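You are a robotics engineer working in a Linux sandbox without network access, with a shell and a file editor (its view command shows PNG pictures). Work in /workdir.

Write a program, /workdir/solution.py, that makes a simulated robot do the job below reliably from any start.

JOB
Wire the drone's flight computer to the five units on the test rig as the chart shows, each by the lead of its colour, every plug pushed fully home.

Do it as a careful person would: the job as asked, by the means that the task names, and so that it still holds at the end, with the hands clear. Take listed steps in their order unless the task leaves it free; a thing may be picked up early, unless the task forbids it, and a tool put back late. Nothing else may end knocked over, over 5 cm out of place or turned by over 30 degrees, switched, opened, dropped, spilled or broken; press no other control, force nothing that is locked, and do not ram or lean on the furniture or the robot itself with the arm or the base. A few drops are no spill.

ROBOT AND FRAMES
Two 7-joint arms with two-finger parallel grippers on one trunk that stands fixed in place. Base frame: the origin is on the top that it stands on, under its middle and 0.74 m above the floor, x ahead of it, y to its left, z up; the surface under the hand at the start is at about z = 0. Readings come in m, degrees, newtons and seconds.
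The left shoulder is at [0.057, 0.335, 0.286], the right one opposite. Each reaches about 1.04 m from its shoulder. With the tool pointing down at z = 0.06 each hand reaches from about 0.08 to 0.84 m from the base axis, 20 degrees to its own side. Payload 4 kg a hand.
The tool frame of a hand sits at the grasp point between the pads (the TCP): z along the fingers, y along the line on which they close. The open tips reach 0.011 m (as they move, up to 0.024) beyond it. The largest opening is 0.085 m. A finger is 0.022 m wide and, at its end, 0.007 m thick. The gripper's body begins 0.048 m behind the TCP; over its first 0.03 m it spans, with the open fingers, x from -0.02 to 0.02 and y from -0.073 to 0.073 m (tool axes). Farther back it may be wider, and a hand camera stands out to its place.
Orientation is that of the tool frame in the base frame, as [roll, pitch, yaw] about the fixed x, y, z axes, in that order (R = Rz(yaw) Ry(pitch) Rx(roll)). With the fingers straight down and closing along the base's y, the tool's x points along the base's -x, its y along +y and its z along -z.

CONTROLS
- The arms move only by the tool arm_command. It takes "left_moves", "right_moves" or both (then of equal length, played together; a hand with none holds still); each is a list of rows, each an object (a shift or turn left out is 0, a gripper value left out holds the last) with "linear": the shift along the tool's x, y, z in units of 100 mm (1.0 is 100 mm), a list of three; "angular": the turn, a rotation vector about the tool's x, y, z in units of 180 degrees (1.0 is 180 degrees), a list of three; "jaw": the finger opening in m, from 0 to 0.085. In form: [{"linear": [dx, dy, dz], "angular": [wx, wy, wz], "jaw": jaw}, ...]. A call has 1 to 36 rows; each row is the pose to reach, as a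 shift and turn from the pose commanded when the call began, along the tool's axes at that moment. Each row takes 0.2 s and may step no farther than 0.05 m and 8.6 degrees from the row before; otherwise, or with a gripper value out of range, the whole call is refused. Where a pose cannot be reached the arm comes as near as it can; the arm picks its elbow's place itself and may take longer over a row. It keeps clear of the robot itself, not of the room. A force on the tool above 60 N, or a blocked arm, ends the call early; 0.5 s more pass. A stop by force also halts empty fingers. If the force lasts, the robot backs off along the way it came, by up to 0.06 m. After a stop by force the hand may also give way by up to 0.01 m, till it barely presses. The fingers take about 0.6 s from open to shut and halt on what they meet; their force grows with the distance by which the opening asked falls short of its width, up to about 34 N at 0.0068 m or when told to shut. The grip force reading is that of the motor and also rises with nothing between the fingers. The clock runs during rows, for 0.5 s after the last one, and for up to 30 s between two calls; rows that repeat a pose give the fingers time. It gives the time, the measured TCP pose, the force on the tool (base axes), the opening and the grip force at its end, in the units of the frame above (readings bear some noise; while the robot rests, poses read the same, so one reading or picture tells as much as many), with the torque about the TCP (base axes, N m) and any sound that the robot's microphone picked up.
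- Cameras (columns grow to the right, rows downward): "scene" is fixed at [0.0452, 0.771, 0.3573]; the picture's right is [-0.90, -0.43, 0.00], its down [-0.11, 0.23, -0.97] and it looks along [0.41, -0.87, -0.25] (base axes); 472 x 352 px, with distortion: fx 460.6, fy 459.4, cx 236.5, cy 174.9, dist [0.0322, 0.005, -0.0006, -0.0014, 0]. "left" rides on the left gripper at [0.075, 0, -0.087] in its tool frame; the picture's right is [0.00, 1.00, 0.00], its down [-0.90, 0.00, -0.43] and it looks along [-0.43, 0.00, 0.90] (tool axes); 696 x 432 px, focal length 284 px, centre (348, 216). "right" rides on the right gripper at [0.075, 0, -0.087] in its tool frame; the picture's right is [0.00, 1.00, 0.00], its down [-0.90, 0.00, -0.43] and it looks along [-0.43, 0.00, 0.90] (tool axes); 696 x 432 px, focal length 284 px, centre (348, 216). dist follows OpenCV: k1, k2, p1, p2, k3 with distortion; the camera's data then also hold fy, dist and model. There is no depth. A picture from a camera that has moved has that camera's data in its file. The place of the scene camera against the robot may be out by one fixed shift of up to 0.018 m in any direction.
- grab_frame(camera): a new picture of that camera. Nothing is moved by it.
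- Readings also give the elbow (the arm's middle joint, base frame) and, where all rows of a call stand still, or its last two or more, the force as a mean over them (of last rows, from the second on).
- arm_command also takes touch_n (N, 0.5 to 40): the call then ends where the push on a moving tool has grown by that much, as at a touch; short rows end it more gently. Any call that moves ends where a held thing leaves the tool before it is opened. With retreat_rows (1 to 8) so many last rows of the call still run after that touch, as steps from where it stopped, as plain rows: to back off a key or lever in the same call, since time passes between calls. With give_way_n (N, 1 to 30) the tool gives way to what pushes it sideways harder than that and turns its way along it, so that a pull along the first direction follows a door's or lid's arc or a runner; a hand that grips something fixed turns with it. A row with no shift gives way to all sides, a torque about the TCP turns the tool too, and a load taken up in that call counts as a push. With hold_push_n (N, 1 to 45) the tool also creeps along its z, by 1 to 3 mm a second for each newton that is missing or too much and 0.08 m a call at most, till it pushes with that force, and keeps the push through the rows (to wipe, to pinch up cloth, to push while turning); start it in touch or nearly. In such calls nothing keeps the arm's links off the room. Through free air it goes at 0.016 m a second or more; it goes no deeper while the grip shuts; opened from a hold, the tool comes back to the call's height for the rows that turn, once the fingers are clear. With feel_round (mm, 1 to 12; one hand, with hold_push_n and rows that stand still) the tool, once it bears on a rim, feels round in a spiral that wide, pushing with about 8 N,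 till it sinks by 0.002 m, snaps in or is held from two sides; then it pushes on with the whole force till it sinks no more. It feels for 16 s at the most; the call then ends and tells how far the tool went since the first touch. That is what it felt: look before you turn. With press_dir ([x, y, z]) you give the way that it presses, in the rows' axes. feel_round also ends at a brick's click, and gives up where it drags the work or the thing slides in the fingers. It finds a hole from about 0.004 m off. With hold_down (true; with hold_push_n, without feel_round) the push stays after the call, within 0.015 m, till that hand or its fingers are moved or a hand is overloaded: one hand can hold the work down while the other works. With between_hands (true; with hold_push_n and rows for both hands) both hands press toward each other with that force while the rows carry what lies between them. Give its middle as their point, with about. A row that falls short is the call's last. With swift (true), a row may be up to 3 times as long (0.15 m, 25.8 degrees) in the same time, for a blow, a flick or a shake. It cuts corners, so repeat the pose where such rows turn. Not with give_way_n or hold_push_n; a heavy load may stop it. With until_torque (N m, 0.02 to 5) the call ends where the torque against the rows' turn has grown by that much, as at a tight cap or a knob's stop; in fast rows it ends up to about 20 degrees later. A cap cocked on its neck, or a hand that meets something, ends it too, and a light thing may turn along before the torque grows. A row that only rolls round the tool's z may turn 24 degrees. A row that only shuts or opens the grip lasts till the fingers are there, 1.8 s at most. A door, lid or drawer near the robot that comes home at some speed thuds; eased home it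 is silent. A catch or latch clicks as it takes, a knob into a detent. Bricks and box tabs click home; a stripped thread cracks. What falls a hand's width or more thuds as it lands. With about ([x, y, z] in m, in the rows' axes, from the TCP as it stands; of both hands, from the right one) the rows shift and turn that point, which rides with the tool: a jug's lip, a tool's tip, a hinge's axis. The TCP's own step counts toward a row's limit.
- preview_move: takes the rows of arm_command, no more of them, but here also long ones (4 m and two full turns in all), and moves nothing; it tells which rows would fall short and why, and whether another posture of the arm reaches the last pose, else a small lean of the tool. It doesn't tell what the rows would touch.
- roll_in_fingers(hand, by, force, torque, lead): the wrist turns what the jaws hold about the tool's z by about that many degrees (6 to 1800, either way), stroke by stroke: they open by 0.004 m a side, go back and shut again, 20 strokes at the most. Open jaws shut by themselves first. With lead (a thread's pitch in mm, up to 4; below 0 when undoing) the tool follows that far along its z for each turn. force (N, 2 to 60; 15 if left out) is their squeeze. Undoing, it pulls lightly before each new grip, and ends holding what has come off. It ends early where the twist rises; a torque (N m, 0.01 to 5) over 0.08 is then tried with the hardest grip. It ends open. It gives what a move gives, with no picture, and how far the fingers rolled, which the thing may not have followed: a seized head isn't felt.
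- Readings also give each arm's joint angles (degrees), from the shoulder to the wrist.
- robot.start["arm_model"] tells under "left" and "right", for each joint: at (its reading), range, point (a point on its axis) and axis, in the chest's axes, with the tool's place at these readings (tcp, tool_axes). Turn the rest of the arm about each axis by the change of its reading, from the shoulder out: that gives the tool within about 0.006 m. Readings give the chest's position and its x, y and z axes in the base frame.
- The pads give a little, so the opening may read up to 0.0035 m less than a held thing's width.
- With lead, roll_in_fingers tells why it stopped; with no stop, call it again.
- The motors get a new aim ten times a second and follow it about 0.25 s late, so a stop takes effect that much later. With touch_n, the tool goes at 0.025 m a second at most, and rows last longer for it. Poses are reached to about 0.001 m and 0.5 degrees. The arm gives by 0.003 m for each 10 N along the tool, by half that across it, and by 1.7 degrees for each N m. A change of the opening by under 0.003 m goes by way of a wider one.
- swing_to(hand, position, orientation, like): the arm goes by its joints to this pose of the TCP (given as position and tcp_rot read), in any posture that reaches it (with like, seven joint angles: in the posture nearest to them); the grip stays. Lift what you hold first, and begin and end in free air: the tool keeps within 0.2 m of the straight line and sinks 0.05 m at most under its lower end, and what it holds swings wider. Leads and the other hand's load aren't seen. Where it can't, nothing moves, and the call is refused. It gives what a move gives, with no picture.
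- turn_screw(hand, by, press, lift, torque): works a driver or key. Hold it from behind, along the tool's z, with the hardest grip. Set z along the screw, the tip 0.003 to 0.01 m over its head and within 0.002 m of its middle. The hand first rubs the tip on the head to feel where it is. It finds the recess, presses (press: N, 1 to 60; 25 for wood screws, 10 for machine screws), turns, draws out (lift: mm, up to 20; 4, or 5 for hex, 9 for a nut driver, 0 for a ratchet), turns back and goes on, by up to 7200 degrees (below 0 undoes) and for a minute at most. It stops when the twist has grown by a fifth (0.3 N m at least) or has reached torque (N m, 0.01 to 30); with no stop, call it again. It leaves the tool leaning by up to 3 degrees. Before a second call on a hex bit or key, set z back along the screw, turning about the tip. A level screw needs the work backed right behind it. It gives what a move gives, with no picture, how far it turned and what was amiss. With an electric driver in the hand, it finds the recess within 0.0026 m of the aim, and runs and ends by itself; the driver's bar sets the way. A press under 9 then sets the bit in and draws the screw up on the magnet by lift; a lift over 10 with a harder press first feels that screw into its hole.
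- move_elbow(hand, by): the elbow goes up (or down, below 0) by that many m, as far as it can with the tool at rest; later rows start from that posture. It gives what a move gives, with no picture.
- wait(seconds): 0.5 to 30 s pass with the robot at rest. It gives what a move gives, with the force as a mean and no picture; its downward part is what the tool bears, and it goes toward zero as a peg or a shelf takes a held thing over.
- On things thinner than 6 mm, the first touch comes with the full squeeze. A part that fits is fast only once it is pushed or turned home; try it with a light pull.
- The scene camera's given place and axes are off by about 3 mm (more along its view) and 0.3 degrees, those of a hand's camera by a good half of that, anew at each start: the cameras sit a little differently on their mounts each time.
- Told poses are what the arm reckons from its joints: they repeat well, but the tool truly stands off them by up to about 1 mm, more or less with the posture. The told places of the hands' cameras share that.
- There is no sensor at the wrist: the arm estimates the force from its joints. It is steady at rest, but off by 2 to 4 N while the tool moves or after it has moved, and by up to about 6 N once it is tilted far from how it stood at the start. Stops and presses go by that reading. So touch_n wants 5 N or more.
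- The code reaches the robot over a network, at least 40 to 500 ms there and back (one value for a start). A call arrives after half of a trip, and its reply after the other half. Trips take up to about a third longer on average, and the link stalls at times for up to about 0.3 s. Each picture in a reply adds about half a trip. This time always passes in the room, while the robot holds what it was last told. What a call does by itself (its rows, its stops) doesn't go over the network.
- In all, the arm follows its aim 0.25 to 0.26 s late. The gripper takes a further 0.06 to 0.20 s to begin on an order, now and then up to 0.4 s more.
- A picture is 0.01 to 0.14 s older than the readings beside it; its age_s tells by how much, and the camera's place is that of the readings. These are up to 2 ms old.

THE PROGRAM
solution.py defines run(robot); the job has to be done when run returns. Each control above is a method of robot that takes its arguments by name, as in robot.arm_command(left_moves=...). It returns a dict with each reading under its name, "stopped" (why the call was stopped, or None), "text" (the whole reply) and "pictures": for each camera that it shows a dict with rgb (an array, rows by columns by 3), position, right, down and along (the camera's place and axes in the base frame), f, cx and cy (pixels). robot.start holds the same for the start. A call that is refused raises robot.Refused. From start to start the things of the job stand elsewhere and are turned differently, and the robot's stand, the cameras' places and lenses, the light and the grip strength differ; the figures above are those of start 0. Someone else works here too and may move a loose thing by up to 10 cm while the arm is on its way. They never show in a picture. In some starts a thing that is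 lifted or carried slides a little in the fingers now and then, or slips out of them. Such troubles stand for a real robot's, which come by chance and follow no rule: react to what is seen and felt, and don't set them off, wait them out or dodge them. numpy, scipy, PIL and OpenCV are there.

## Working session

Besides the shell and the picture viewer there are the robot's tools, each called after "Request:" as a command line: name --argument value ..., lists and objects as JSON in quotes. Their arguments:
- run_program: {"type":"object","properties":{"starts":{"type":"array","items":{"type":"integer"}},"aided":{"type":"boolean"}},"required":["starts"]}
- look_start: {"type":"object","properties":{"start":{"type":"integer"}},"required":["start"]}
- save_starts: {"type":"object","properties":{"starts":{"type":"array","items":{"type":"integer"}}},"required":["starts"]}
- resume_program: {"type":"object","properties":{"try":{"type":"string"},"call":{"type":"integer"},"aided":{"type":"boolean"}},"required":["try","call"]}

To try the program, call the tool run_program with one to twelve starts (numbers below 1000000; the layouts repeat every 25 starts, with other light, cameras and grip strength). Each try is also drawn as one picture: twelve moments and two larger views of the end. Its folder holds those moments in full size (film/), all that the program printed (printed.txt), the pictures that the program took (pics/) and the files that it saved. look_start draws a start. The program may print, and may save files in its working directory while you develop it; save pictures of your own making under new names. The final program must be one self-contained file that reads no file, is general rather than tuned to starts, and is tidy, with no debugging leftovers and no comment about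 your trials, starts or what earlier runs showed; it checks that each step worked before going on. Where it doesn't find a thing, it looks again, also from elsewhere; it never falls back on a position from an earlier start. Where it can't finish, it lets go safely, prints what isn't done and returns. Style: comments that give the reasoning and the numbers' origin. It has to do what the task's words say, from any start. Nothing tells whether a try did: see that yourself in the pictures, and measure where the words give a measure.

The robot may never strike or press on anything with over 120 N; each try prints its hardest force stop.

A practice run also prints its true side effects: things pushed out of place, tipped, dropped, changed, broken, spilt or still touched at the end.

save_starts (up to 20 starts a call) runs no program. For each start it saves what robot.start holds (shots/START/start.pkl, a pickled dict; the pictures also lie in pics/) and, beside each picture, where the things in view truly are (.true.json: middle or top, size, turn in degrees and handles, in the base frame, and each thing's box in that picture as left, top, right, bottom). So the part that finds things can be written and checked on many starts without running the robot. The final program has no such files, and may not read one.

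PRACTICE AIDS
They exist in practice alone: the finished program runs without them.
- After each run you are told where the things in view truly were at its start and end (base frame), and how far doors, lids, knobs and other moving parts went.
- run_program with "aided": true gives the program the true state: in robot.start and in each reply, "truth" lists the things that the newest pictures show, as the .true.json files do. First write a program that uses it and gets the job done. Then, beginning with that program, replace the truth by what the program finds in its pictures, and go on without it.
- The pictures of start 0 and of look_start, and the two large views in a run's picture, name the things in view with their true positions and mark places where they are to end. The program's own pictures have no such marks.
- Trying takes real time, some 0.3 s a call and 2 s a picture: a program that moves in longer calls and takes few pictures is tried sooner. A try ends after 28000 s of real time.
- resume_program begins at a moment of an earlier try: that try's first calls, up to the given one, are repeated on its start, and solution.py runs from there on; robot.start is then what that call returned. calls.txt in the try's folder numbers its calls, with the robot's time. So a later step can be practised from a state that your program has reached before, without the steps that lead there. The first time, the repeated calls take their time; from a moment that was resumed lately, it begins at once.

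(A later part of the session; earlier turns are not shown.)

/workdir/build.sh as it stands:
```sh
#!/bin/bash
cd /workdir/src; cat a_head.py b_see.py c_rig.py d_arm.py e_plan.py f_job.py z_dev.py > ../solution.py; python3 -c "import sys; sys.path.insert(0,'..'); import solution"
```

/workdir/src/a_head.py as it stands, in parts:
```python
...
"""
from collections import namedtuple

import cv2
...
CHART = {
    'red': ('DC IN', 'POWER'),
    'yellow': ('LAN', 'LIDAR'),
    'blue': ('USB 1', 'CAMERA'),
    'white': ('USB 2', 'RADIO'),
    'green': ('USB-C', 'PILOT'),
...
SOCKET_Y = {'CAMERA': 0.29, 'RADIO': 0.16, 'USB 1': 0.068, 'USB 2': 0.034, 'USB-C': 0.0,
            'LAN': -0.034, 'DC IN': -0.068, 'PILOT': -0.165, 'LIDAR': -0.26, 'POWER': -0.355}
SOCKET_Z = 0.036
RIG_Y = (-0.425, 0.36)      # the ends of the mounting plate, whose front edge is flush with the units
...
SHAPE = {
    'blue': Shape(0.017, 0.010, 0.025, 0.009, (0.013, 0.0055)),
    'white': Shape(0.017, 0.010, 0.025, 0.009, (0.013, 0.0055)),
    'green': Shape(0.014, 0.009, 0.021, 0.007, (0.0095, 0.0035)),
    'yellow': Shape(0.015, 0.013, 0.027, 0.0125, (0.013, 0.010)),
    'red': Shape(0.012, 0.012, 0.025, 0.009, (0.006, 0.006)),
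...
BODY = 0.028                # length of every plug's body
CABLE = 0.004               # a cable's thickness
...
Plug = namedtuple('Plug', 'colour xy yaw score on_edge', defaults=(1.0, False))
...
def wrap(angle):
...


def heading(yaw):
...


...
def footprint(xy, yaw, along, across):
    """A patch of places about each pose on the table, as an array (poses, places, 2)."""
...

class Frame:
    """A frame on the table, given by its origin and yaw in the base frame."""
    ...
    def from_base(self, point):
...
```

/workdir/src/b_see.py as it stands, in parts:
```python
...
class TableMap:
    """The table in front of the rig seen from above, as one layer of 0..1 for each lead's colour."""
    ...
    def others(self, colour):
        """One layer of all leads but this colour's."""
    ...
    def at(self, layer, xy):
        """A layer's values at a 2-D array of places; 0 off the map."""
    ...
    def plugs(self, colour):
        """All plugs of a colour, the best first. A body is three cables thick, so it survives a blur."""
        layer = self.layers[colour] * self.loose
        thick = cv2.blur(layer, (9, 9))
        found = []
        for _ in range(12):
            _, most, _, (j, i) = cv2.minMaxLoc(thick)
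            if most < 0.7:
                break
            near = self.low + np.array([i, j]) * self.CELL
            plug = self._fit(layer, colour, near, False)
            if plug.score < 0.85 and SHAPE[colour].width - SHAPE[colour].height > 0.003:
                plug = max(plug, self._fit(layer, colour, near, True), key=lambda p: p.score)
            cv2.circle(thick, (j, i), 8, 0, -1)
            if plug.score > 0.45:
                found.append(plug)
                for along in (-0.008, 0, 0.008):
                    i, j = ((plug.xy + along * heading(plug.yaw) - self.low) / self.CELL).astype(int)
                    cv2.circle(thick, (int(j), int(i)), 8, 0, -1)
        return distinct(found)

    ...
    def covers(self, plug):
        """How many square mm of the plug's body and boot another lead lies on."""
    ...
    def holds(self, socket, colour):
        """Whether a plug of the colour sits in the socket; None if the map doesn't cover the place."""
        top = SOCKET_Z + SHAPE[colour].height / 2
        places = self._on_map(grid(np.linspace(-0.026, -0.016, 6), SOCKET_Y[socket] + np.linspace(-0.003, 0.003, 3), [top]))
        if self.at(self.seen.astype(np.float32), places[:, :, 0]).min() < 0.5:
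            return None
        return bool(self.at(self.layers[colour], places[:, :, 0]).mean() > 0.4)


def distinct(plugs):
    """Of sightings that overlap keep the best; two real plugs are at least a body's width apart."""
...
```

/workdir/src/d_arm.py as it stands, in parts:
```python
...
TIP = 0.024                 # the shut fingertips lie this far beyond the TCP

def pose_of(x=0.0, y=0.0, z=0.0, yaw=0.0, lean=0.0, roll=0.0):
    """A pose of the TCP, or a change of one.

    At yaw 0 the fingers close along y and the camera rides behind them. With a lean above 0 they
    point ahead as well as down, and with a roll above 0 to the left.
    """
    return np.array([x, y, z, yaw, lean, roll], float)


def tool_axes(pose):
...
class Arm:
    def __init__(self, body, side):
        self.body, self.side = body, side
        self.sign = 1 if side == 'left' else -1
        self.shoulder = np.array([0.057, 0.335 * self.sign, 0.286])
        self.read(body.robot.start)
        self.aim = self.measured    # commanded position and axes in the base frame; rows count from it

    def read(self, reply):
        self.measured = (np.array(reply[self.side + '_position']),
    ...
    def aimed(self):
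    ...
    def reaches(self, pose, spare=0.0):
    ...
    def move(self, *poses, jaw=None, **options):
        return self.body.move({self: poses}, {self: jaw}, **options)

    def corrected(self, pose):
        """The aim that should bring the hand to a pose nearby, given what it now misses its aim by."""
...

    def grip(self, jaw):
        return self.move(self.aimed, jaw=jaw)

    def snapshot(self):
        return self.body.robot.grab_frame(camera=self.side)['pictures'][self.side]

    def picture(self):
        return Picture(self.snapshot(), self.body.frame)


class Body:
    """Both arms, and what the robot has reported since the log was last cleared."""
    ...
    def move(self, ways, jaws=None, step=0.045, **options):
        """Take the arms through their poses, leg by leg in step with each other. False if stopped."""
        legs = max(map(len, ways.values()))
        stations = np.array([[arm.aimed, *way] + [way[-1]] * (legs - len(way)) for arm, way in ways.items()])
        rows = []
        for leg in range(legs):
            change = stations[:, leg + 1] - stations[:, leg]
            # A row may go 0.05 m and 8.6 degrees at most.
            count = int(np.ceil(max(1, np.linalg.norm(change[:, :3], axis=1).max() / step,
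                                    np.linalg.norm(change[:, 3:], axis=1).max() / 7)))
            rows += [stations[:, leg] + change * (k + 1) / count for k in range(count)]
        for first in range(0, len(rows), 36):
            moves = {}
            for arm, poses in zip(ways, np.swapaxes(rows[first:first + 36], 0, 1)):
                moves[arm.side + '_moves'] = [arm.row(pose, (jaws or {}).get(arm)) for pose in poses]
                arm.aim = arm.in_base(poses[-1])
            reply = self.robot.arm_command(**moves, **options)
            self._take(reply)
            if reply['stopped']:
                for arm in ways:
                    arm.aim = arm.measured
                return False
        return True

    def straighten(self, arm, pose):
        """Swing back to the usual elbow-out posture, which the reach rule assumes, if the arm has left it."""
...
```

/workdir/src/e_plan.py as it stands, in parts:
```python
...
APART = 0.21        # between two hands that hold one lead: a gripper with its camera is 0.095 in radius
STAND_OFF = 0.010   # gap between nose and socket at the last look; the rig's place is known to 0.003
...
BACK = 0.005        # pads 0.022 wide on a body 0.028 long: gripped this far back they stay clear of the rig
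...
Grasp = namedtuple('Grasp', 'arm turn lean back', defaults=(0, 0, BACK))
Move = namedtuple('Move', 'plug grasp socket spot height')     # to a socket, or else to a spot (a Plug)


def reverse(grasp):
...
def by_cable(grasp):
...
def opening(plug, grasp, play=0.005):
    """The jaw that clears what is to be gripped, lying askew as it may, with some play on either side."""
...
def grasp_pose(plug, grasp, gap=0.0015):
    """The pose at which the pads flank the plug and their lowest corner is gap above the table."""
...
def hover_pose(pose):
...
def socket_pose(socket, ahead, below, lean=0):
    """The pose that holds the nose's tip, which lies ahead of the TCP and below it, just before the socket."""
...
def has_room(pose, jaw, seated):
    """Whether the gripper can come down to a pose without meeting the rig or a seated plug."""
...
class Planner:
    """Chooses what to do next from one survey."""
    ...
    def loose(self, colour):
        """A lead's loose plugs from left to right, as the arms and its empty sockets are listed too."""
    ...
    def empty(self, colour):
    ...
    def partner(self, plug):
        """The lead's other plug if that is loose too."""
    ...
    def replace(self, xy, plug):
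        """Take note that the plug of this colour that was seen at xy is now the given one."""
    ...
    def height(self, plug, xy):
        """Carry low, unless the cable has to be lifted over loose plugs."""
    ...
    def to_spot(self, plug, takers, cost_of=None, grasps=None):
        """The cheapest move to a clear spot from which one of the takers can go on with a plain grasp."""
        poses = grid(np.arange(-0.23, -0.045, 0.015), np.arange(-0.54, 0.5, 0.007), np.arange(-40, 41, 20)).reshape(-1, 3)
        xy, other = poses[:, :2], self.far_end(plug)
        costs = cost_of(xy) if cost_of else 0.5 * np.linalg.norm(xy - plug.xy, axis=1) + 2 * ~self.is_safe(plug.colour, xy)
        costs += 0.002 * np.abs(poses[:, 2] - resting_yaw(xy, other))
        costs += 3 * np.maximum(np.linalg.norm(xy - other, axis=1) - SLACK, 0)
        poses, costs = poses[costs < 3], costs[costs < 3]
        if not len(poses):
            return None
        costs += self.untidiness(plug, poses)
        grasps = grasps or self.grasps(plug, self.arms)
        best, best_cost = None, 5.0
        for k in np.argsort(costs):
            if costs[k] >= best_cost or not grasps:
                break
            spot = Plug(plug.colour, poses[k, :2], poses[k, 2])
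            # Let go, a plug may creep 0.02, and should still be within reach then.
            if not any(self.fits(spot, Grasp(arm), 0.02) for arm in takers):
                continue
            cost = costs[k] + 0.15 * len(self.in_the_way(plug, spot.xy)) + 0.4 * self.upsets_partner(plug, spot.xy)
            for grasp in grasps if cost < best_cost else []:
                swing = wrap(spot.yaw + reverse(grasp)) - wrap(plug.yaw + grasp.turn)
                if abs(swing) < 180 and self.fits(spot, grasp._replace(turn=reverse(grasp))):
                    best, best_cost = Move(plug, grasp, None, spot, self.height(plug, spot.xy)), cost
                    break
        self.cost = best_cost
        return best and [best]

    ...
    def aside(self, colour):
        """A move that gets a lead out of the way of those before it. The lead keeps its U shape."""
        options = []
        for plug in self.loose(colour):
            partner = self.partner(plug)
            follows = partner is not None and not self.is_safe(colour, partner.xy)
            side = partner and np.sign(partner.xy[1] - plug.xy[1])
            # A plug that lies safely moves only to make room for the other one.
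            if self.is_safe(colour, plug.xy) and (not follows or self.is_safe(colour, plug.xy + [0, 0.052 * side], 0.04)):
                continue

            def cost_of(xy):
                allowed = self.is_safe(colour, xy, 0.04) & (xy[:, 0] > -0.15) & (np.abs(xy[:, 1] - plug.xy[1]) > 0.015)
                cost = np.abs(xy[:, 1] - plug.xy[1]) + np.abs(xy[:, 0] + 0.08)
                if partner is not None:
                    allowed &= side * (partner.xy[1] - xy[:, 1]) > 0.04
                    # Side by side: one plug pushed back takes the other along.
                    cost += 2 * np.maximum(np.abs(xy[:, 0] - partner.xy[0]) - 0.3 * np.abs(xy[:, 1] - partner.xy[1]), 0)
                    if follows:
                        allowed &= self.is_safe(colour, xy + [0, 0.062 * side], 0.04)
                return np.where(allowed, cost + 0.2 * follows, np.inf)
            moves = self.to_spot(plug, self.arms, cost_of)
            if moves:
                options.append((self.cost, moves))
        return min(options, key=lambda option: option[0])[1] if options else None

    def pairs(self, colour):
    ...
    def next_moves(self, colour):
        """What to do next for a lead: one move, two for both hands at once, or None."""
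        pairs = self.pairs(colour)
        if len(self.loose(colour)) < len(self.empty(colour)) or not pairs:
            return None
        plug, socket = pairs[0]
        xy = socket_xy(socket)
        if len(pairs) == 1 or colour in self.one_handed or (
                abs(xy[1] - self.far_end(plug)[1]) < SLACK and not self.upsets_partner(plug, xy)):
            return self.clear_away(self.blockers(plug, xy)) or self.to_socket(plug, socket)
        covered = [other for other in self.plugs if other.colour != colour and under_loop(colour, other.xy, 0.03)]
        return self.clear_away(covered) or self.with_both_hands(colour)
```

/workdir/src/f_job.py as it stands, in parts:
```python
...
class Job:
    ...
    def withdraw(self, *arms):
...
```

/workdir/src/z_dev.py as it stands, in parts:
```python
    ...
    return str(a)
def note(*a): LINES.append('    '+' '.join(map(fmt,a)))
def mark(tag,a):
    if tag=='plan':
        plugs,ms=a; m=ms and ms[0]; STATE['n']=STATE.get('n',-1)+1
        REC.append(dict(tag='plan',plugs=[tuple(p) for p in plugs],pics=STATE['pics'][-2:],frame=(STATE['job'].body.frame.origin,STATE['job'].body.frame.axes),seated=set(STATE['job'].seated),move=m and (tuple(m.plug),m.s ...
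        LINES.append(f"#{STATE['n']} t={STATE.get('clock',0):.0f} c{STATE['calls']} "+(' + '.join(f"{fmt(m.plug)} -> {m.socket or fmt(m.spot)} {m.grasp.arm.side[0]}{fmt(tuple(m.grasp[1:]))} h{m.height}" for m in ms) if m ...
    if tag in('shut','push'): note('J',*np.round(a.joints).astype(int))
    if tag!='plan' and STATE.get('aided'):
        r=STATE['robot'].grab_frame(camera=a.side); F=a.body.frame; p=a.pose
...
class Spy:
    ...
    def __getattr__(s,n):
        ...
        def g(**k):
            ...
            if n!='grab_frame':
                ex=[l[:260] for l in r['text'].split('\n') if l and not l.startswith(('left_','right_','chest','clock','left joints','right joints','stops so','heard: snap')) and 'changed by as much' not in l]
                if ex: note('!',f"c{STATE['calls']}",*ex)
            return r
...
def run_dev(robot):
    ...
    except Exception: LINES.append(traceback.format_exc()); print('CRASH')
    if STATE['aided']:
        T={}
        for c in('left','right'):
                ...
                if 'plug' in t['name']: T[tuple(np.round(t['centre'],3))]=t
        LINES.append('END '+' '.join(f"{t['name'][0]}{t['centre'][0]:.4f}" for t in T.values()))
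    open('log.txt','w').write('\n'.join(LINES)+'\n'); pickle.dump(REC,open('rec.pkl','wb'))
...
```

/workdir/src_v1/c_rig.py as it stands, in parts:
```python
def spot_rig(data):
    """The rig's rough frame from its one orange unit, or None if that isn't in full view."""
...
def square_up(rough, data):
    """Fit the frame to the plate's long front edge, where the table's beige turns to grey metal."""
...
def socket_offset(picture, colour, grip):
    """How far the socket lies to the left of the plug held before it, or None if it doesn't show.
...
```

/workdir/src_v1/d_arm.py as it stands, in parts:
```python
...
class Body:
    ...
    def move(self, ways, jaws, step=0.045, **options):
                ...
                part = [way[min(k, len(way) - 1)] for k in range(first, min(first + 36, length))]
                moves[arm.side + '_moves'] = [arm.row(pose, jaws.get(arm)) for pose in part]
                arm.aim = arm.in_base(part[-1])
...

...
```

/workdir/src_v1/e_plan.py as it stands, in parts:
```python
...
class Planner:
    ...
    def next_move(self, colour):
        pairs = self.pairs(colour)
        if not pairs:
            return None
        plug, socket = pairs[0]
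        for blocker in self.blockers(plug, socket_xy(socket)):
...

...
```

```bash
cd /workdir; sed -n 158,168p runs/012_start13/calls.txt; grep 'rig' runs/012_start13/log.txt | head -2; cat src/a_head.py src/b_see.py src/c_rig.py src/d_arm.py src/e_plan.py src/f_job.py > solution.py; cat >> solution.py <<'E'

def note(*a): pass
def mark(*a): pass
import re
def run(robot):
    job=Job(robot); body=job.body; body.frame=Frame(*FR); arm=body.right
    def show(tag):
        r=robot.grab_frame(camera='right'); p=arm.pose; out=''
        for t in r['truth']:
            d=body.frame.from_base(t['centre'])-(p[:3]+0.02*tool_axes(p)[:,2])
            if 'plug' in t['name'] and np.linalg.norm(d)<0.015: out=f"{(d*1e3).round(1)} t{t['tilt']} at {(body.frame.from_base(t['centre'])*1e3).round(0)}"
        ex=[l[:200] for l in body.log.split('\n') if l and not l.startswith(('left_','right_','chest','left joints','right joints','stops so'))]
        print(tag,out,(p[:3]*1e3).round(1),arm.force,ex); body.log=''
    base=socket_pose('USB 1',0.03,0.0205)+pose_of(0.003,-0.001)
    for left,up in((0,0),(0,-0.0075),(0.003,-0.004),(0.003,-0.001)):
        t=base+pose_of(0,left,up)
        arm.move(t,step=0.02); arm.move(arm.corrected(t)); body.log=''; show('at')
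        arm.move(arm.aimed+pose_of(0.005),step=0.002,touch_n=8)
        arm.move(arm.aimed,arm.aimed,hold_push_n=16,feel_round=6,press_dir=[-1,0,0]); show('felt')
        arm.move(arm.pose-pose_of(0.018),step=0.004); show('out')
    arm.grip(0.03); job.withdraw(arm)
E
python3 - <<'E'
import re
l=[x for x in open('/workdir/runs/012_start13/log.txt') if x.strip().startswith('rig')][0]
v=re.findall(r'-?\d+\.\d*',l); print(v)
s=open('/workdir/solution.py').read().replace('Frame(*FR)',f'Frame({v[0]},{v[1]},{v[3]})'); open('/workdir/solution.py','w').write(s)
E
```

```text
158 239.5 s arm_command
159 241.1 s arm_command
160 243.2 s arm_command
161 244.3 s arm_command
162 244.7 s grab_frame
163 245.7 s arm_command
164 246.6 s arm_command
165 246.8 s grab_frame
166 251.0 s arm_command
167 251.9 s arm_command
168 252.8 s arm_command
    rig [ 0.4001 -0.0084  0.    ] 0.1
    ! c342 right hand out of reach, approached as far as the arm can: row 7 (row 7: joint 1, 7 at its end (1 is at the shoulder); short by 0.032 m and 2.0 degrees)
['0.4001', '-0.0084', '0.', '0.1']
```

Request:
resume_program --try "012_start13" --call 161 --aided true

```text
start 13: the program ran to its end; ended at 300 s after 34 calls; force stops 0; side effects: none; picture: runs/014_start13/film.png
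truly, at the start (base frame, m): blue lead middle [0.119, 0.008, 0.004]; blue plug middle [0.24, -0.008, 0.005], turned -86.0 degrees; white lead middle [0.116, -0.233, 0.003]; white plug middle [0.233, -0.233, 0.005], turned -104.0 degrees; white plug middle [0.22, -0.287, 0.005], turned -104.0 degrees; green lead middle [0.088, 0.236, 0.002]; yellow lead middle [0.212, 0.051, 0.003]; yellow plug middle [0.331, 0.04, 0.007], turned -109.0 degrees; yellow plug middle [0.312, -0.013, 0.007], turned -106.0 degrees; red lead middle [0.188, -0.181, 0.003]; red plug middle [0.288, -0.147, 0.006], turned -69.0 degrees; red plug middle [0.308, -0.199, 0.006], turned -69.0 degrees; wiring chart middle [0.614, -0.02, 0.133], turned -90.0 degrees
truly, at the end (base frame, m): blue plug middle [0.373, 0.076, 0.005], turned -135.0 degrees; blue plug middle [0.384, 0.279, 0.036], turned -89.0 degrees; white lead middle [0.199, -0.419, 0.003]; white plug middle [0.318, -0.408, 0.005], turned -92.0 degrees; white plug middle [0.305, -0.471, 0.005], turned -106.0 degrees; green lead middle [0.205, 0.354, 0.002]; yellow lead middle [0.286, -0.158, 0.019]; yellow plug middle [0.387, -0.044, 0.036], turned -90.0 degrees; yellow plug middle [0.387, -0.27, 0.036], turned -90.0 degrees; red lead middle [0.303, -0.219, 0.019]; red plug middle [0.384, -0.078, 0.036], turned -90.0 degrees; red plug middle [0.384, -0.365, 0.036], turned -90.0 degrees; sticky notes middle [0.63, 0.48, 0.005], turned -98.0 degrees; stapler arm middle [0.591, 0.58, 0.041], turned to -0.0 degrees (shut 0.0, open 9.0); stapler middle [0.59, 0.58, 0.016], turned -20.0 degrees; wiring chart middle [0.614, -0.02, 0.133], turned -90.0 degrees
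truly, parts that move: stapler arm turns from 0 (shut) to 9 (open) degrees: -0 at the start, -0 to -0 on the way, -0 at the end
at [ 3.7 -0.3  3.6] t89 at [-33.  67.  40.] [-36.6  67.8  56.4] [-0.9 -1.2  1.1] []
felt [3.8 0.3 3.7] t87 at [-16.  66.  37.] [-18.9  66.1  53.3] [-1.4 -2.1  2.8] ['clock: 247.9', 'the right tool went since the first touch: [0.0093, -0.0014, -0.0031]', 'heard: snap', 'stopped in row 2 (right hand): it sank and bears again, or is held from two sides; the commanded pose is now the measured one']
out [4.1 0.4 4.3] t87 at [-34.  66.  38.] [-37.2  66.1  53.7] [2.  1.4 1.4] ['clock: 256.7', 'heard: pop']
at [ 3.9 -0.3  4.1] t89 at [-33.  66.  33.] [-37.   66.8  48.9] [ 0.5 -0.3  0.1] []
felt [ 3.8 -0.   4.2] t88 at [-16.  66.  37.] [-19.   66.7  52.8] [-1.3 -0.5  0.9] ['clock: 260.5', 'the right tool went since the first touch: [0.0093, -0.0001, 0.004]', 'heard: snap', 'stopped in row 2 (right hand): it sank and bears again, or is held from two sides; the commanded pose is now the measured one']
out [ 4.  -0.   3.8] t88 at [-34.  66.  36.] [-37.2  66.8  52.2] [ 0.5 -1.6  0.9] ['clock: 268.1', 'heard: pop']
at [3.2 0.3 4.1] t90 at [-34.  70.  37.] [-37.2  70.3  52.9] [-0.6 -0.3 -0.3] []
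felt [3.6 0.4 4.1] t88 at [-16.  66.  37.] [-19.1  66.2  52.9] [-2.4 -1.   2.4] ['clock: 272.1', 'the right tool went since the first touch: [0.0092, -0.0038, 0.0005]', 'heard: snap', 'stopped in row 2 (right hand): it sank and bears again, or is held from two sides; the commanded pose is now the measured one']
out [3.6 0.2 4.3] t88 at [-34.  66.  37.] [-37.1  66.5  52.7] [1.4 1.9 0.4] ['clock: 281.1', 'heard: pop']
at [ 3.1 -0.2  3.8] t89 at [-34.  69.  39.] [-37.   69.7  55.2] [ 1.9 -1.4  1.2] []
felt [3.7 0.4 4.1] t87 at [-16.  66.  37.] [-19.2  66.1  52.9] [-2.4 -0.8  0.9] ['clock: 284.9', 'the right tool went since the first touch: [0.0091, -0.0039, -0.0023]', 'heard: snap', 'stopped in row 2 (right hand): it sank and bears again, or is held from two sides; the commanded pose is now the measured one']
out [ 3.7 -0.1  3.3] t87 at [-34.  66.  37.] [-37.2  66.7  53.7] [ 1.3 -0.7  1.6] ['clock: 294.1', 'heard: pop']
```

```bash
cd /workdir; cp -r src src_v2; grep -h 'close \[' runs/01[12]_*/log.txt | grep -o '[a-z]([^)]*)' | sed 's/\(.\)(.*|\([0-9]*\))/\1 \2/' | sort -k1,1 -k2,2n | awk '{a[$1]=a[$1]" "$2} END{for(k in a) print k, substr(a[k],1,40)}'; grep -h -o 'stopped in row[^;]*' runs/*/log.txt runs/*/printed.txt 2>/dev/null | sed 's/[0-9.]\+/N/g; s/left\|right/X/g' | cut -c1-140 | sort | uniq -c | sort -rn | head
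```

```text
w  69 82 83 84 91 94 96 97 98 98 98 98 98 
y  67 68 70 73 76 82 83 84 85 85 86 87 87 
b  90 94 95 95 96 98 98 99 99 99 99 100 10
r  89 92 94 94 95 95 95 95 96 96 96 97 97 
g  84 85 88 96 97 97 97 97 98 98 98 98 98 
    113 stopped in row N (X hand): the force on the tool changed by as much as was asked
     19 stopped in row N (X hand): the force on the tool change
     14 stopped in row N (X hand): the force on the tool passed its limit at N N (the readings are from after the stop)
     10 stopped in row N (X hand): the force on the tool changed
      8 stopped in row N (X hand): it sank and bears again, or is held from two sides
      7 stopped in row N (X hand): the held thing X the tool
```

```bash
cd /workdir; grep -l 'held thing' runs/*/log.txt runs/*/printed.txt; grep -h -B3 -A1 'held thing' runs/*/log.txt runs/*/printed.txt | cut -c1-170 | head -50
```

```text
runs/010_start9/log.txt
runs/006_start0/printed.txt
runs/009_start0/printed.txt
    socket 0.4 -1.4 -0.5 1.01
    push true [ 0.8 -0.2  1.2] tilt 90 yaw 0
    push 0 0 11 True [-0.1  0.6]
    ! c79 stopped in row 1 (right hand): the held thing left the tool; the commanded pose is now the measured one
#5 t=116 c82 y(-56,-10,11|91) -> LIDAR r[0 0 0.002] h0.095   | y(-56,-10,11|91) y(-93,12,0|90) b(-68,146,23|99) b(-44,94,24|98) w(-68,-402,-22E|80) w(-66,-447,-18E|79) g(
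--
    socket 1 -0.6 -1.1 1.04
    push true [1.3 0.6 0.9] tilt 90 yaw 0
    push 0 0 15.6 True [-0.3  0.3]
    ! c113 stopped in row 1 (right hand): the held thing left the tool; the commanded pose is now the measured one
#7 t=168 c116 b(-44,94,24|99) -> USB 1 l[0 0 0.002] h0.095   | b(-68,146,23|99) b(-44,94,24|99) w(-68,-402,-22E|81) w(-66,-446,-19E|76) g(-74,262,13|95) g(-87,319,14|92)
--
== green [([0.326, 0.258, 0.005], -63.0, 90, [0.0, 0.009]), ([0.35, 0.208, 0.005], -65.0, 90, [0.0, 0.009])]
down 237.9 [0.3511 0.2608 0.032 ] err [25.1  2.8  6.5] [-179.6, 2.4, -153.3] F [-3.9  1.8 12.3] w 0.0291 None ['stops so far: 3, the hardest at 60 N']
shut 239.2 [0.3506 0.2623 0.0333] err [24.6  4.3  7.8] [-179.7, 2.5, -153.3] F [-4.8  5.2 13.5] w 0.0 None ['stops so far: 3, the hardest at 60 N']
lift 240.3 [0.3508 0.2566 0.0521] err [0. 0. 0.] [-178.9, 2.7, -153.3] F [-1.   0.   1.2] w 0.0 stopped in row 2 (right hand): the held thing left the tool; the commanded
pre 246.4 [ 0.42   -0.1755  0.0632] err [-0.5 -1.3 -1.1] [-179.6, -0.2, -179.8] F [-0.2  1.4 -0.6] w 0.0 None ['stops so far: 3, the hardest at 60 N']
--
== white [([0.421, -0.252, 0.005], -75.0, 91, [0.0, 0.011]), ([0.418, -0.305, 0.005], -83.0, 90, [0.0, 0.01])]
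down 320.6 [ 0.4407 -0.2623  0.0521] err [ 19.7 -10.3  26.6] [-177.2, 1.9, -164.5] F [-14.1   1.2  27.6] w 0.0376 None ['stops so far: 4, the hardest at 60 N']
shut 326.4 [ 0.4406 -0.2642  0.0526] err [ 19.6 -12.2  27.1] [-177.0, 1.4, -164.3] F [-12.6  -4.8  26.1] w 0.0335 None ['stops so far: 4, the hardest at 60 N']
lift 327.6 [ 0.4443 -0.2543  0.083 ] err [0. 0. 0.] [-179.4, 2.8, -164.1] F [-2.4  9.1 32.3] w 0.0324 stopped in row 2 (left hand): the held thing left the tool; the comm
pre 331.9 [0.4159 0.1513 0.0551] err [ -2.6   0.5 -28.5] [-179.6, -1.3, 179.5] F [-3.  -0.7  0.3] w 0.032 None ['stops so far: 4, the hardest at 60 N']
--
loose b(0.367,0.095,-20,10) b(0.331,0.062,-14,10) g(0.326,0.258,27,9) g(0.35,0.208,22,9) y(0.406,-0.017,10,13) y(0.416,-0.072,10,13) r(0.344,-0.145,-14,12) r(0.343,-0.16,
== red -0.355 right 0.38
   grip 0.0 [-7.3 -0.8 29.3] [-0.0001  0.0015  0.0299]
   ! ['stopped in row 3 (right hand): the held thing left the tool; the commanded pose is now the measured one'] [-0.068  0.22  -0.05 ] [2.3, 38.7, -43.5, 125.7, 49.3, 34
   push [22.1 -0.4 -0.1] [-2.7  1.8 -1.5] False stopped in row 23 (right hand): the force on the tool change
```

```bash
cd /workdir; python3 - <<'E'
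import re
def sub(path, old, new, count=1):
    s=open(path).read(); assert old in s, (path, old); open(path,'w').write(s.replace(old,new,count))

sub('src/a_head.py','from collections import namedtuple\n','import re\nfrom collections import namedtuple\n')

# ---- arm
sub('src/d_arm.py','''def pose_of(x=0.0''','''class Blocked(Exception):
    """An arm was stopped where it should have moved freely."""


def pose_of(x=0.0''')
sub('src/d_arm.py','''        self.aim = self.measured    # commanded position and axes in the base frame; rows count from it
''','''        self.aim = self.measured    # commanded position and axes in the base frame; rows count from it
        self.shut = False
''')
sub('src/d_arm.py','''    def grip(self, jaw):
        return self.move(self.aimed, jaw=jaw)
''','''    def grip(self, jaw):
        self.shut = jaw == 0
        self.move(self.aimed, jaw=jaw)

    @property
    def loaded(self):
        """Whether the fingers are shut on anything, be it only a cable."""
        return self.shut and self.opening > CABLE / 2
''')
sub('src/d_arm.py','''        """Take the arms through their poses, leg by leg in step with each other. False if stopped."""
''','''        """Take the arms through their poses, leg by leg in step with each other.

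        The options are those of arm_command that end a call at a touch; if one did, the result is False.
        """
''')
sub('src/d_arm.py','''            if reply['stopped']:
                for arm in ways:
                    arm.aim = arm.measured
                return False
        return True
''','''            if not reply['stopped']:
                continue
            for arm in ways:
                arm.aim = arm.measured
            if options:
                return False
            slip = re.search(r'row (\\d+).*left the tool', reply['stopped'])
            if not slip:
                raise Blocked(reply['stopped'])
            # The other hand may still carry something, so the way is finished. The fingers' opening tells of the loss.
            return self.move(dict(zip(ways, np.swapaxes(rows[first + int(slip[1]) - 1:], 0, 1))), jaws, step)
        return True
''')

# ---- planner
sub('src/e_plan.py',"""Move = namedtuple('Move', 'plug grasp socket spot height')     # to a socket, or else to a spot (a Plug)
""","""# A plug goes to a socket, or else to a spot (a Plug) on the table, and is carried at that height.
Move = namedtuple('Move', 'plug grasp socket spot height cost', defaults=(0,))
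""")
sub('src/e_plan.py',"""Move(plug, grasp, None, spot, self.height(plug, spot.xy)), cost
""","""Move(plug, grasp, None, spot, self.height(plug, spot.xy), cost), cost
""")
sub('src/e_plan.py',"""        self.cost = best_cost
""","")
sub('src/e_plan.py',"""            moves = self.to_spot(plug, self.arms, cost_of)
            if moves:
                options.append((self.cost, moves))
        return min(options, key=lambda option: option[0])[1] if options else None
""","""            options += self.to_spot(plug, self.arms, cost_of) or []
        return [min(options, key=lambda move: move.cost)] if options else None
""")
sub('src/e_plan.py',"""        if len(self.loose(colour)) < len(self.empty(colour)) or not pairs:
            return None
""","""        if not pairs:
            return None
""")
sub('src/e_plan.py',"""        if len(pairs) == 1 or colour in self.one_handed or (
""","""        if self.partner(plug) is None or colour in self.one_handed or (
""")
sub('src/b_see.py',"""            if plug.score > 0.45:
""","""            if plug.score > 0.3:
""")
sub('src/b_see.py','''        """Whether a plug of the colour sits in the socket; None if the map doesn't cover the place."""
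''','''        """Whether the map shows a plug of the colour in the socket."""
''')
sub('src/b_see.py','''        if self.at(self.seen.astype(np.float32), places[:, :, 0]).min() < 0.5:
            return None
''','')
E
cat > src/f_job.py <<'E'


# ---------------------------------------------------------------------------------- the job

# Where the hands look at the table from, as (x, distance to either side, lean). At a lean of -20 the
# camera looks almost straight down. The first view is the usual one; the second looks farther out
# and under the seated plugs, the third closer to the robot.
VIEWS = ((-0.01, 0.2, -20), (-0.07, 0.3, -5), (-0.11, 0.14, -20))
SURE = 0.55         # a plug that lies free matches its outline with 0.65 and more, a knot of cable with less

# A plug in a hand: its nose's tip lies ahead of the TCP and below it.
Held = namedtuple('Held', 'plug grasp width ahead below')


def lookout(arm, view):
    x, aside, lean = view
    return pose_of(x, np.mean(RIG_Y) + arm.sign * aside, 0.26, 0, lean)


def still_holds(held):
    return abs(held.grasp.arm.opening - held.width) < 0.002


class Job:
    def __init__(self, robot):
        self.body = Body(robot)
        self.planner = None
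        self.seated = {}            # socket: the arm that filled it, and that arm's y when the plug was in
        self.pressed = False        # whether all plugs have had their last push
        self.one_handed = set()     # colours for which two hands at once didn't work
        self.missed = None          # the last plug that couldn't be gripped

    def rest_pose(self, arm):
        """Up and out to the arm's own side, and far enough ahead that the upper arm never passes upright."""
        return pose_of(*self.body.frame.from_base([0.45, 0.55 * arm.sign, 0.33]), 25 * arm.sign)

    def rise(self, arm):
        """A pose straight above the hand, clear of the rig (0.135 high)."""
        pose = arm.aimed
        pose[2] = max(pose[2], 0.17)
        return pose

    def withdraw(self, *arms):
        self.body.move({arm: [self.rise(arm), self.rest_pose(arm)] for arm in arms})

    def find_rig(self):
        """Set the body's frame to the rig's. False if the rig isn't seen from anywhere."""
        body, arm = self.body, self.body.right
        for hand in body.arms:
            body.straighten(hand, self.rest_pose(hand))
        rough = spot_rig(body.robot.start['pictures']['right']) or spot_rig(body.robot.start['pictures']['left'])
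        for x, y in ((0.35, -0.2), (0.35, -0.4), (0.35, 0.0), (0.5, -0.2)):
            if rough is None:
                body.move({arm: [pose_of(x, y, 0.38)], body.left: [self.rest_pose(body.left)]}, {arm: 0.085})
                rough = spot_rig(arm.snapshot())
        for _ in range(3):
            if rough is None:
                return False
            # From straight above, between the open fingers, the orange unit shows its top alone.
            body.frame = rough
            body.move({arm: [pose_of(-0.04, SOCKET_Y['PILOT'], 0.26, 0, -20)], body.left: [self.rest_pose(body.left)]},
                      {arm: 0.085})
            data = arm.snapshot()
            closer = spot_rig(data)
            if closer is not None and np.linalg.norm(closer.origin - rough.origin) < 0.02:
                body.frame = square_up(closer, data)
                note('rig', body.frame.origin, body.frame.axes[1, 0] * 57.3)
                return True
            rough = closer
        return False

    def survey(self):
        """Look over the table with both hands until all ten plugs are accounted for. Returns a Planner."""
        body, maps = self.body, []
        for view in VIEWS:
            body.move({arm: [self.rise(arm), lookout(arm, view)] for arm in body.arms})
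            for arm in body.arms:
                # The picture spans 0.39 to either side; toward the middle the other hand's takes over.
                low, high = sorted(arm.pose[1] + arm.sign * np.array([-0.26, 0.38]))
                maps.append(TableMap(arm.picture(), (view[0] - 0.29, low), (0.03, high), self.seated))
                body.straighten(arm, lookout(arm, view))
            plugs, fallen = [], []
            for colour, sockets in CHART.items():
                filled = [socket for socket in sockets if socket in self.seated]
                fallen += [socket for socket in filled if not any(table.holds(socket, colour) for table in maps)]
                if len(filled) < 2:
                    plugs += distinct([plug for table in maps for plug in table.plugs(colour)])[:2 - len(filled)]
            if not fallen and sum(plug.score > SURE for plug in plugs) + len(self.seated) == len(SOCKET_Y):
                break
            note('looking again', fallen, plugs)
        for socket in fallen:
            del self.seated[socket]
        return self.survey() if fallen else Planner(body.arms, maps, plugs, self.seated, self.one_handed)

    def look_closely(self, plug, grasp, make_way=True):
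        """Hover over a grasp and map the table about it; meanwhile the other arm makes way."""
        arm, hover = grasp.arm, hover_pose(grasp_pose(plug, grasp))
        ways = {arm: [pose_of(*hover[:2], 0.17, *hover[3:]), hover] if arm.aimed[2] > 0.15 else [hover]}
        if make_way:
            ways[self.body.other(arm)] = [self.rest_pose(self.body.other(arm))]
        self.body.move(ways, {arm: opening(plug, grasp)})
        return TableMap(arm.picture(), plug.xy - 0.11, plug.xy + 0.11, self.seated)

    def pick(self, move, second=False):
        """Find the plug again from close by, following it if it has shifted, and grip it. Returns a Held or None."""
        plug, grasp = move.plug, move.grasp
        other = self.body.other(grasp.arm)
        self.missed = plug
        for _ in range(3):
            table = self.look_closely(plug, grasp, not second)
            # The first of two plugs, once moved, may have pulled the second along.
            close = [p for p in table.plugs(plug.colour)
                     if p.score > SURE and np.linalg.norm(p.xy - plug.xy) < (0.08 if second else 0.025)]
            note('close', close)
            if not close or second and abs(close[0].xy[1] - other.pose[1]) < APART - 0.04:
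                return None
            options = [g for g in self.planner.grasps(close[0], [grasp.arm])
                       if g.lean == grasp.lean and reverse(g) == reverse(grasp)]
            if not options:
                return None
            shift = grasp_pose(close[0], options[0]) - grasp_pose(plug, grasp)
            plug, grasp = close[0], options[0]
            if np.linalg.norm(shift[:2]) < 0.012 and abs(shift[3]) < 20:
                break
        else:
            return None
        # A cable lying across the plug would be caught between the pads and carried along.
        note('covered', table.covers(plug))
        if table.covers(plug) > 20:
            return None
        # The fingertips pass over a cable that lies close beside it.
        across = np.arange(SHAPE[plug.colour].width / 2 + 0.003, opening(plug, grasp) / 2 + 0.008, 0.001)
        fingers = footprint(plug.xy - grasp.back * heading(plug.yaw), plug.yaw + grasp.turn,
                            np.arange(-0.012, 0.0121, 0.001), np.r_[-across, across])
        crowded = (table.at(np.maximum(table.others(plug.colour), table.layers[plug.colour]), fingers) > 0.5).sum()
        note('crowded', crowded)
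        held = self.take(plug, grasp, CABLE + 0.0005 if crowded > 15 else 0.0015)
        if held:
            self.missed = None
        return held

    def take(self, plug, grasp, gap):
        """Come down from the hover, to gap above the table, and grip. Returns a Held or None."""
        arm, shape = grasp.arm, SHAPE[plug.colour]
        pose = arm.corrected(grasp_pose(plug, grasp, gap))
        arm.move(pose + pose_of(z=0.02), jaw=opening(plug, grasp))
        if not arm.move(pose, step=0.005, touch_n=10) and arm.pose[2] > pose[2] + 0.002:
            note('landed on something', arm.pose - pose)
            return None
        arm.grip(0.0)
        note('grip', arm.opening)
        mark('shut', arm)
        widths = [CABLE] if by_cable(grasp) else [shape.width, shape.height]
        width = min(widths, key=lambda width: abs(arm.opening - width))
        if abs(arm.opening - width) > (0.003 if by_cable(grasp) else 0.0015):
            arm.grip(opening(plug, grasp))
            return None
        return Held(plug._replace(on_edge=width != widths[0]), grasp, arm.opening, grasp.back + shape.tip,
                    arm.pose[2] - shape.height / 2)

    def draw_out(self, stuck):
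        """Draw a plug that can't be gripped into the open by its cable. False if there is no way to."""
        planner, colour, end = self.planner, stuck.colour, stuck.xy
        stretches = np.vstack([table.stretches(colour) for table in planner.maps])
        for x, y, yaw in sorted(stretches, key=lambda s: np.linalg.norm(s[:2] - end))[::5]:
            back = np.linalg.norm(end - [x, y])
            if not BODY + 0.008 < back < 0.13:
                continue
            yaw = yaw if heading(yaw) @ (end - [x, y]) > 0 else wrap(yaw + 180)
            plug = Plug(colour, [x, y] + back * heading(yaw), yaw)
            grasps = planner.grasps(plug, planner.arms, backs=[back])
            planner.replace(end, plug)
            moves = grasps and planner.to_spot(plug, planner.arms, grasps=grasps)
            planner.replace(plug.xy, stuck)
            if moves:
                break
        else:
            return False
        grasp, spot = moves[0].grasp, moves[0].spot
        stretches = self.look_closely(plug, grasp).stretches(colour)
        stretches = stretches[np.linalg.norm(stretches[:, :2] - [x, y], axis=1) < 0.012]
        note('draw out', plug, back, spot, len(stretches))
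        if len(stretches):
            yaw += np.mean(wrap(2 * (stretches[:, 2] - yaw)) / 2)
            plug = Plug(colour, stretches[:, :2].mean(0) + back * heading(yaw), yaw)
            held = self.take(plug, grasp, 0.0005)
            if held:
                grasp.arm.move(grasp.arm.aimed + pose_of(*-0.025 * heading(yaw), 0.003), step=0.01)
                self.lay_down(held, spot, 0.07)
        return True

    def carry(self, goals, height):
        """Lift, cross behind the seated plugs and come down to just above the goals."""
        ways = {}
        for arm, goal in goals.items():
            start = arm.aimed
            over = [start + share * (goal - start) for share in (0.15, 0.85)]
            for pose in over:
                pose[0], pose[2] = min(pose[0], -0.07), height
            lifted = start.copy()
            lifted[2] = max(start[2], min(height, 0.09))    # finished cables arch up to 0.06
            ways[arm] = [lifted, *over, goal + pose_of(-0.005, 0, 0.03)]
        self.body.move(ways, step=0.03)

    def lay_down(self, held, spot, height):
        grasp = held.grasp._replace(turn=reverse(held.grasp))
        arm = grasp.arm
        pose = grasp_pose(spot, grasp)
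        pose[2] = max(pose[2], held.below + SHAPE[spot.colour].height / 2) + 0.0005
        self.carry({arm: pose}, height)
        if arm.loaded:
            arm.move(pose + pose_of(z=0.008), step=0.03)
            arm.move(pose, step=0.004, touch_n=10)
        mark('laid', arm)
        arm.grip(held.width + 0.008)

    def put_back(self, held):
        """Lay a plug on a clear spot near the hand."""
        arm, planner = held.grasp.arm, self.planner
        here = held.plug._replace(xy=arm.pose[:2], yaw=0)
        planner.replace(held.plug.xy, here)
        moves = planner.to_spot(here, planner.arms, grasps=[held.grasp._replace(turn=reverse(held.grasp))])
        self.lay_down(held, moves[0].spot if moves else here._replace(xy=np.array([-0.08, here.xy[1]])), 0.095)

    def roll_over(self, held, side):
        """A plug that stood on edge is tipped well past its balance (30 degrees) and let go, to fall flat."""
        arm = held.grasp.arm
        pose = arm.aimed
        middle = pose[:3] + 0.017 * tool_axes(pose)[:, 2]
        middle[0], middle[2] = min(middle[0], -0.08), 0.019     # the lower finger then just clears the table
        for roll in (55 * side, -55 * side):
            tipped = pose_of(*middle, *pose[3:5], roll)
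            tipped[:3] -= 0.017 * tool_axes(tipped)[:, 2]
            if arm.reaches(tipped) and has_room(tipped, 0.025, self.seated):
                arm.move(pose + pose_of(z=0.04), tipped + pose_of(z=0.04), tipped + pose_of(z=0.008), step=0.02)
                arm.move(tipped, step=0.004, touch_n=10)
                arm.grip(held.width + 0.008)
                arm.move(hover_pose(tipped), hover_pose(pose), step=0.02)
                return
        self.put_back(held)

    def plug_in(self, held, socket):
        """From just above the socket's front: line up by eye, feel for the mouth and push until the plug snaps in."""
        arm, colour = held.grasp.arm, held.plug.colour
        shift = 0
        # A socket takes a plug up to 7 degrees askew. One that was picked with its tail propped up on a
        # cable points down, one that has slid in the fingers may point either way.
        for lean in (0, 12, -10):
            if not still_holds(held):
                note('lost', arm.opening)
                break
            start = socket_pose(socket, held.ahead, held.below, lean)
            if lean == 0:
                arm.move(start, step=0.02)
                offset = socket_offset(arm.picture(), colour, arm.pose[:3] - [0, 0, held.below])
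                shift = 0 if offset is None else arm.pose[1] + offset - SOCKET_Y[socket]
            arm.move(arm.corrected(start + pose_of(0.003, shift)), step=0.02)
            mark('push', arm)
            self.body.log = ''
            arm.move(arm.aimed + pose_of(0.005), step=0.002, touch_n=8)
            # The latch takes 12 to 14 N; from about 22 N the plug slides in the fingers.
            arm.move(arm.aimed, arm.aimed, hold_push_n=18, feel_round=6, press_dir=tool_axes(start)[0].tolist())
            note('push', lean, round((arm.pose[0] - start[0] - STAND_OFF) * 1000, 1), 'snap' in self.body.log)
            if 'snap' in self.body.log:
                self.seated[socket], self.pressed = (arm, arm.pose[1]), False
                self.release(arm, colour)
                return
            arm.move(arm.aimed - pose_of(arm.aimed[0] - start[0]), step=0.004)
        if arm.loaded:
            self.put_back(held)

    def release(self, arm, colour):
        """Let go of a seated plug, with the fingers opened too little to touch its neighbours."""
        arm.grip(SHAPE[colour].width + 0.005)
        arm.move(arm.aimed + pose_of(-0.004, 0, 0.05))

    def press_home(self):
        """The latches give by 0.002 when a cable is tugged, so in the end every plug is pushed in once more."""
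        for arm in self.body.arms:
            self.withdraw(self.body.other(arm))
            for socket in sorted(self.seated, key=SOCKET_Y.get):
                filled_by, y = self.seated[socket]
                if filled_by is not arm:
                    continue
                colour = next(colour for colour in CHART if socket in CHART[colour])
                shape = SHAPE[colour]
                pose = pose_of(shape.depth - shape.tip - BACK - 0.001, y, SOCKET_Z + 0.02)
                over = [pose_of(*pose[:2], 0.17)] if arm.aimed[2] > 0.15 else []
                arm.move(*over, pose + pose_of(z=0.05), pose + pose_of(z=0.02), jaw=shape.width + 0.009)
                if arm.move(arm.corrected(pose), step=0.005, touch_n=10) or arm.pose[2] < pose[2] + 0.004:
                    arm.grip(0.0)
                    arm.move(arm.aimed + pose_of(0.008), step=0.001, touch_n=14)
                note('press', socket, arm.opening, round((arm.pose[0] - pose[0]) * 1000, 1), arm.force.round())
                self.release(arm, colour)
        self.pressed = True

    def with_one_hand(self, move):
        held = self.pick(move)
        if held and held.plug.on_edge:
            self.roll_over(held, 1)
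        elif held and move.socket:
            self.carry({held.grasp.arm: socket_pose(move.socket, held.ahead, held.below)}, move.height)
            self.plug_in(held, move.socket)
        elif held:
            self.lay_down(held, move.spot, move.height)

    def with_both_hands(self, first, second):
        arm, other = first.grasp.arm, second.grasp.arm
        one = self.pick(first)
        if one is None:
            return
        if one.plug.on_edge:
            self.roll_over(one, 1)
            return
        # Make room for the second hand: over the finished cables, then so low that the other plug lies flat.
        y = arm.sign * max(arm.sign * arm.aimed[1], arm.sign * second.plug.xy[1] + APART)
        arm.move(arm.aimed + pose_of(z=0.065), pose_of(-0.08, y, 0.1, 20 * arm.sign),
                 pose_of(-0.08, y, 0.075, 20 * arm.sign), step=0.025)
        two = self.pick(second, second=True) if still_holds(one) else None
        if two is None or two.plug.on_edge:
            note('one hand after all')
            self.one_handed.add(first.plug.colour)
            other.grip(other.opening + 0.008)
            self.withdraw(other)
            self.lay_down(one, first.plug, 0.095)
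            return
        # The unit's plug goes in first; meanwhile the other hand waits on the computer's side.
        port, unit = CHART[first.plug.colour]
        leader, trailer = (one, two) if first.socket == unit else (two, one)
        self.carry({leader.grasp.arm: socket_pose(unit, leader.ahead, leader.below),
                    trailer.grasp.arm: pose_of(-0.08, SOCKET_Y[unit] + trailer.grasp.arm.sign * APART, 0.08)}, first.height)
        self.plug_in(leader, unit)
        self.withdraw(leader.grasp.arm)
        if trailer.grasp.arm.loaded:
            self.carry({trailer.grasp.arm: socket_pose(port, trailer.ahead, trailer.below)}, 0.11)
            self.plug_in(trailer, port)

    def advance(self):
        """Survey the table and do the next thing. False once there is nothing left that can be done."""
        planner = self.planner = self.survey()
        missed, self.missed = self.missed, None
        for colour in CHART:
            moves = planner.next_moves(colour) or []
            mark('plan', (planner.plugs, moves))
            if moves:   # a plug that couldn't be gripped and still lies as it did is not tried the same way again
                stuck = [move.plug for move in moves if missed and np.linalg.norm(move.plug.xy - missed.xy) < 0.008]
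            else:
                stuck = sorted(planner.loose(colour), key=lambda plug: len(planner.grasps(plug, planner.arms)))
            if any(self.draw_out(plug) for plug in stuck):
                return True
            if moves:
                (self.with_one_hand if len(moves) == 1 else self.with_both_hands)(*moves)
                return True
        if self.pressed:
            return False
        self.press_home()
        return True

    def let_go(self):
        """Set down whatever the hands still hold, in front of the rig."""
        for arm in self.body.arms:
            if arm.loaded:
                x, y, z, yaw = arm.aimed[:4]
                arm.move(pose_of(min(x, -0.07), y, z, yaw), pose_of(min(x, -0.07), y, TIP + 0.002, yaw), step=0.005, touch_n=10)
                arm.grip(arm.opening + 0.008)

    def work(self):
        if not self.find_rig():
            print('The rig was not found.')
            return
        blocks = 0
        for _ in range(32):     # the five leads take 16 rounds at most if nothing slips
            try:
                if blocks == 3 or not self.advance():
                    return
            except (Blocked, self.body.robot.Refused) as trouble:
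                print(f'Interrupted: {trouble}')
                blocks += 1
                self.let_go()


def run(robot):
    job = Job(robot)
    try:
        job.work()
        job.withdraw(*job.body.arms)
    except (Blocked, robot.Refused) as trouble:
        print(f'The arms cannot go on: {trouble}')
    for colour, sockets in CHART.items():
        for socket in sockets:
            if socket not in job.seated:
                print(f'Not done: the {colour} lead is not plugged into {socket}.')
E
python3 - <<'E'
def sub(path, old, new, count=1):
    s=open(path).read(); assert old in s, (path, old); open(path,'w').write(s.replace(old,new,count))
p='/workdir/src/z_dev.py'
sub(p,"def note(*a): LINES","def note(*a):\n    if a[0] in('covered','crowded') and a[1]<10: return\n    LINES")
sub(p,"        plugs,ms=a; m=ms and ms[0];","        plugs,ms=a\n        if not ms and STATE['job'].planner is STATE.get('pl'): return\n        if not ms and len(STATE['job'].seated)<10: return\n        STATE['pl']=STATE['job'].planner; m=ms and ms[0];")
sub(p,"'changed by as much' not in l]","'changed by as much' not in l and 'it sank and' not in l]")
sub(p,"ex=[l[:260] for","ex=[l[:200].replace(' tool went since the first touch','') for")
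sub(p,"    if STATE['aided']:\n        T={}","    if STATE['aided']:\n        T={}; job=STATE['job']; job.body.move({a:[lookout(a,VIEWS[0])] for a in job.body.arms})")
sub(p,"{t['name'][0]}{t['centre'][0]:.4f}\"","{t['name'][0]}{t['centre'][0]:.3f}/{t['tilt']}\"")
E
./build.sh; python3 tmp/t_plan.py 0 5 2>&1 | tail -4 | cut -c1-300
```

```text
  File "/workdir/tmp/t_plan.py", line 13, in <module>
    st=pickle.load(open('../shots/0/start.pkl','rb'))
                   ~~~~^^^^^^^^^^^^^^^^^^^^^^^^^^^^^
FileNotFoundError: [Errno 2] No such file or directory: '../shots/0/start.pkl'
```

```bash
cd /workdir; python3 - <<'E'
def sub(path, old, new, count=1):
    s=open(path).read(); assert old in s, (path, old); open(path,'w').write(s.replace(old,new,count))
sub('src/d_arm.py','''        self.shut = jaw == 0
        self.move(self.aimed, jaw=jaw)''','''        self.move(self.aimed, jaw=jaw)''')
sub('src/d_arm.py','''        return self.body.move({self: poses}, {self: jaw}, **options)''','''        return self.body.move({self: poses}, None if jaw is None else {self: jaw}, **options)''')
sub('src/d_arm.py','''        legs = max(map(len, ways.values()))
''','''        jaws = jaws or {}
        for arm, jaw in jaws.items():
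            arm.shut = jaw == 0
        legs = max(map(len, ways.values()))
''')
sub('src/d_arm.py','(jaws or {}).get(arm)','jaws.get(arm)')
sub('src/f_job.py','''            other.grip(other.opening + 0.008)
''','''            if two:
                other.grip(two.width + 0.008)
''')
E
./build.sh; cd tmp; python3 t_plan.py 0 5 2>&1 | tail -4 | cut -c1-300
```

```text
0 15 10 2s y(-7,3)R y(-8,-2)R dcinR w(-8,-46)R w(-8,-40)R poweR lidaR+lanL usb1L g(-8,40)L g(-8,34)L cameL w(-16,-29)Rl-12 usb2R+radiL g(-13,30)L usb-L+piloR
5 13 10 1s dcinR w(-8,-46)R w(-8,-40)R poweR lidaR+lanL usb1L g(-7,40)L g(-8,34)L cameL w(-14,-34)Rl-12 usb2R+radiL g(-17,27)Ll-12 usb-L+piloR
```

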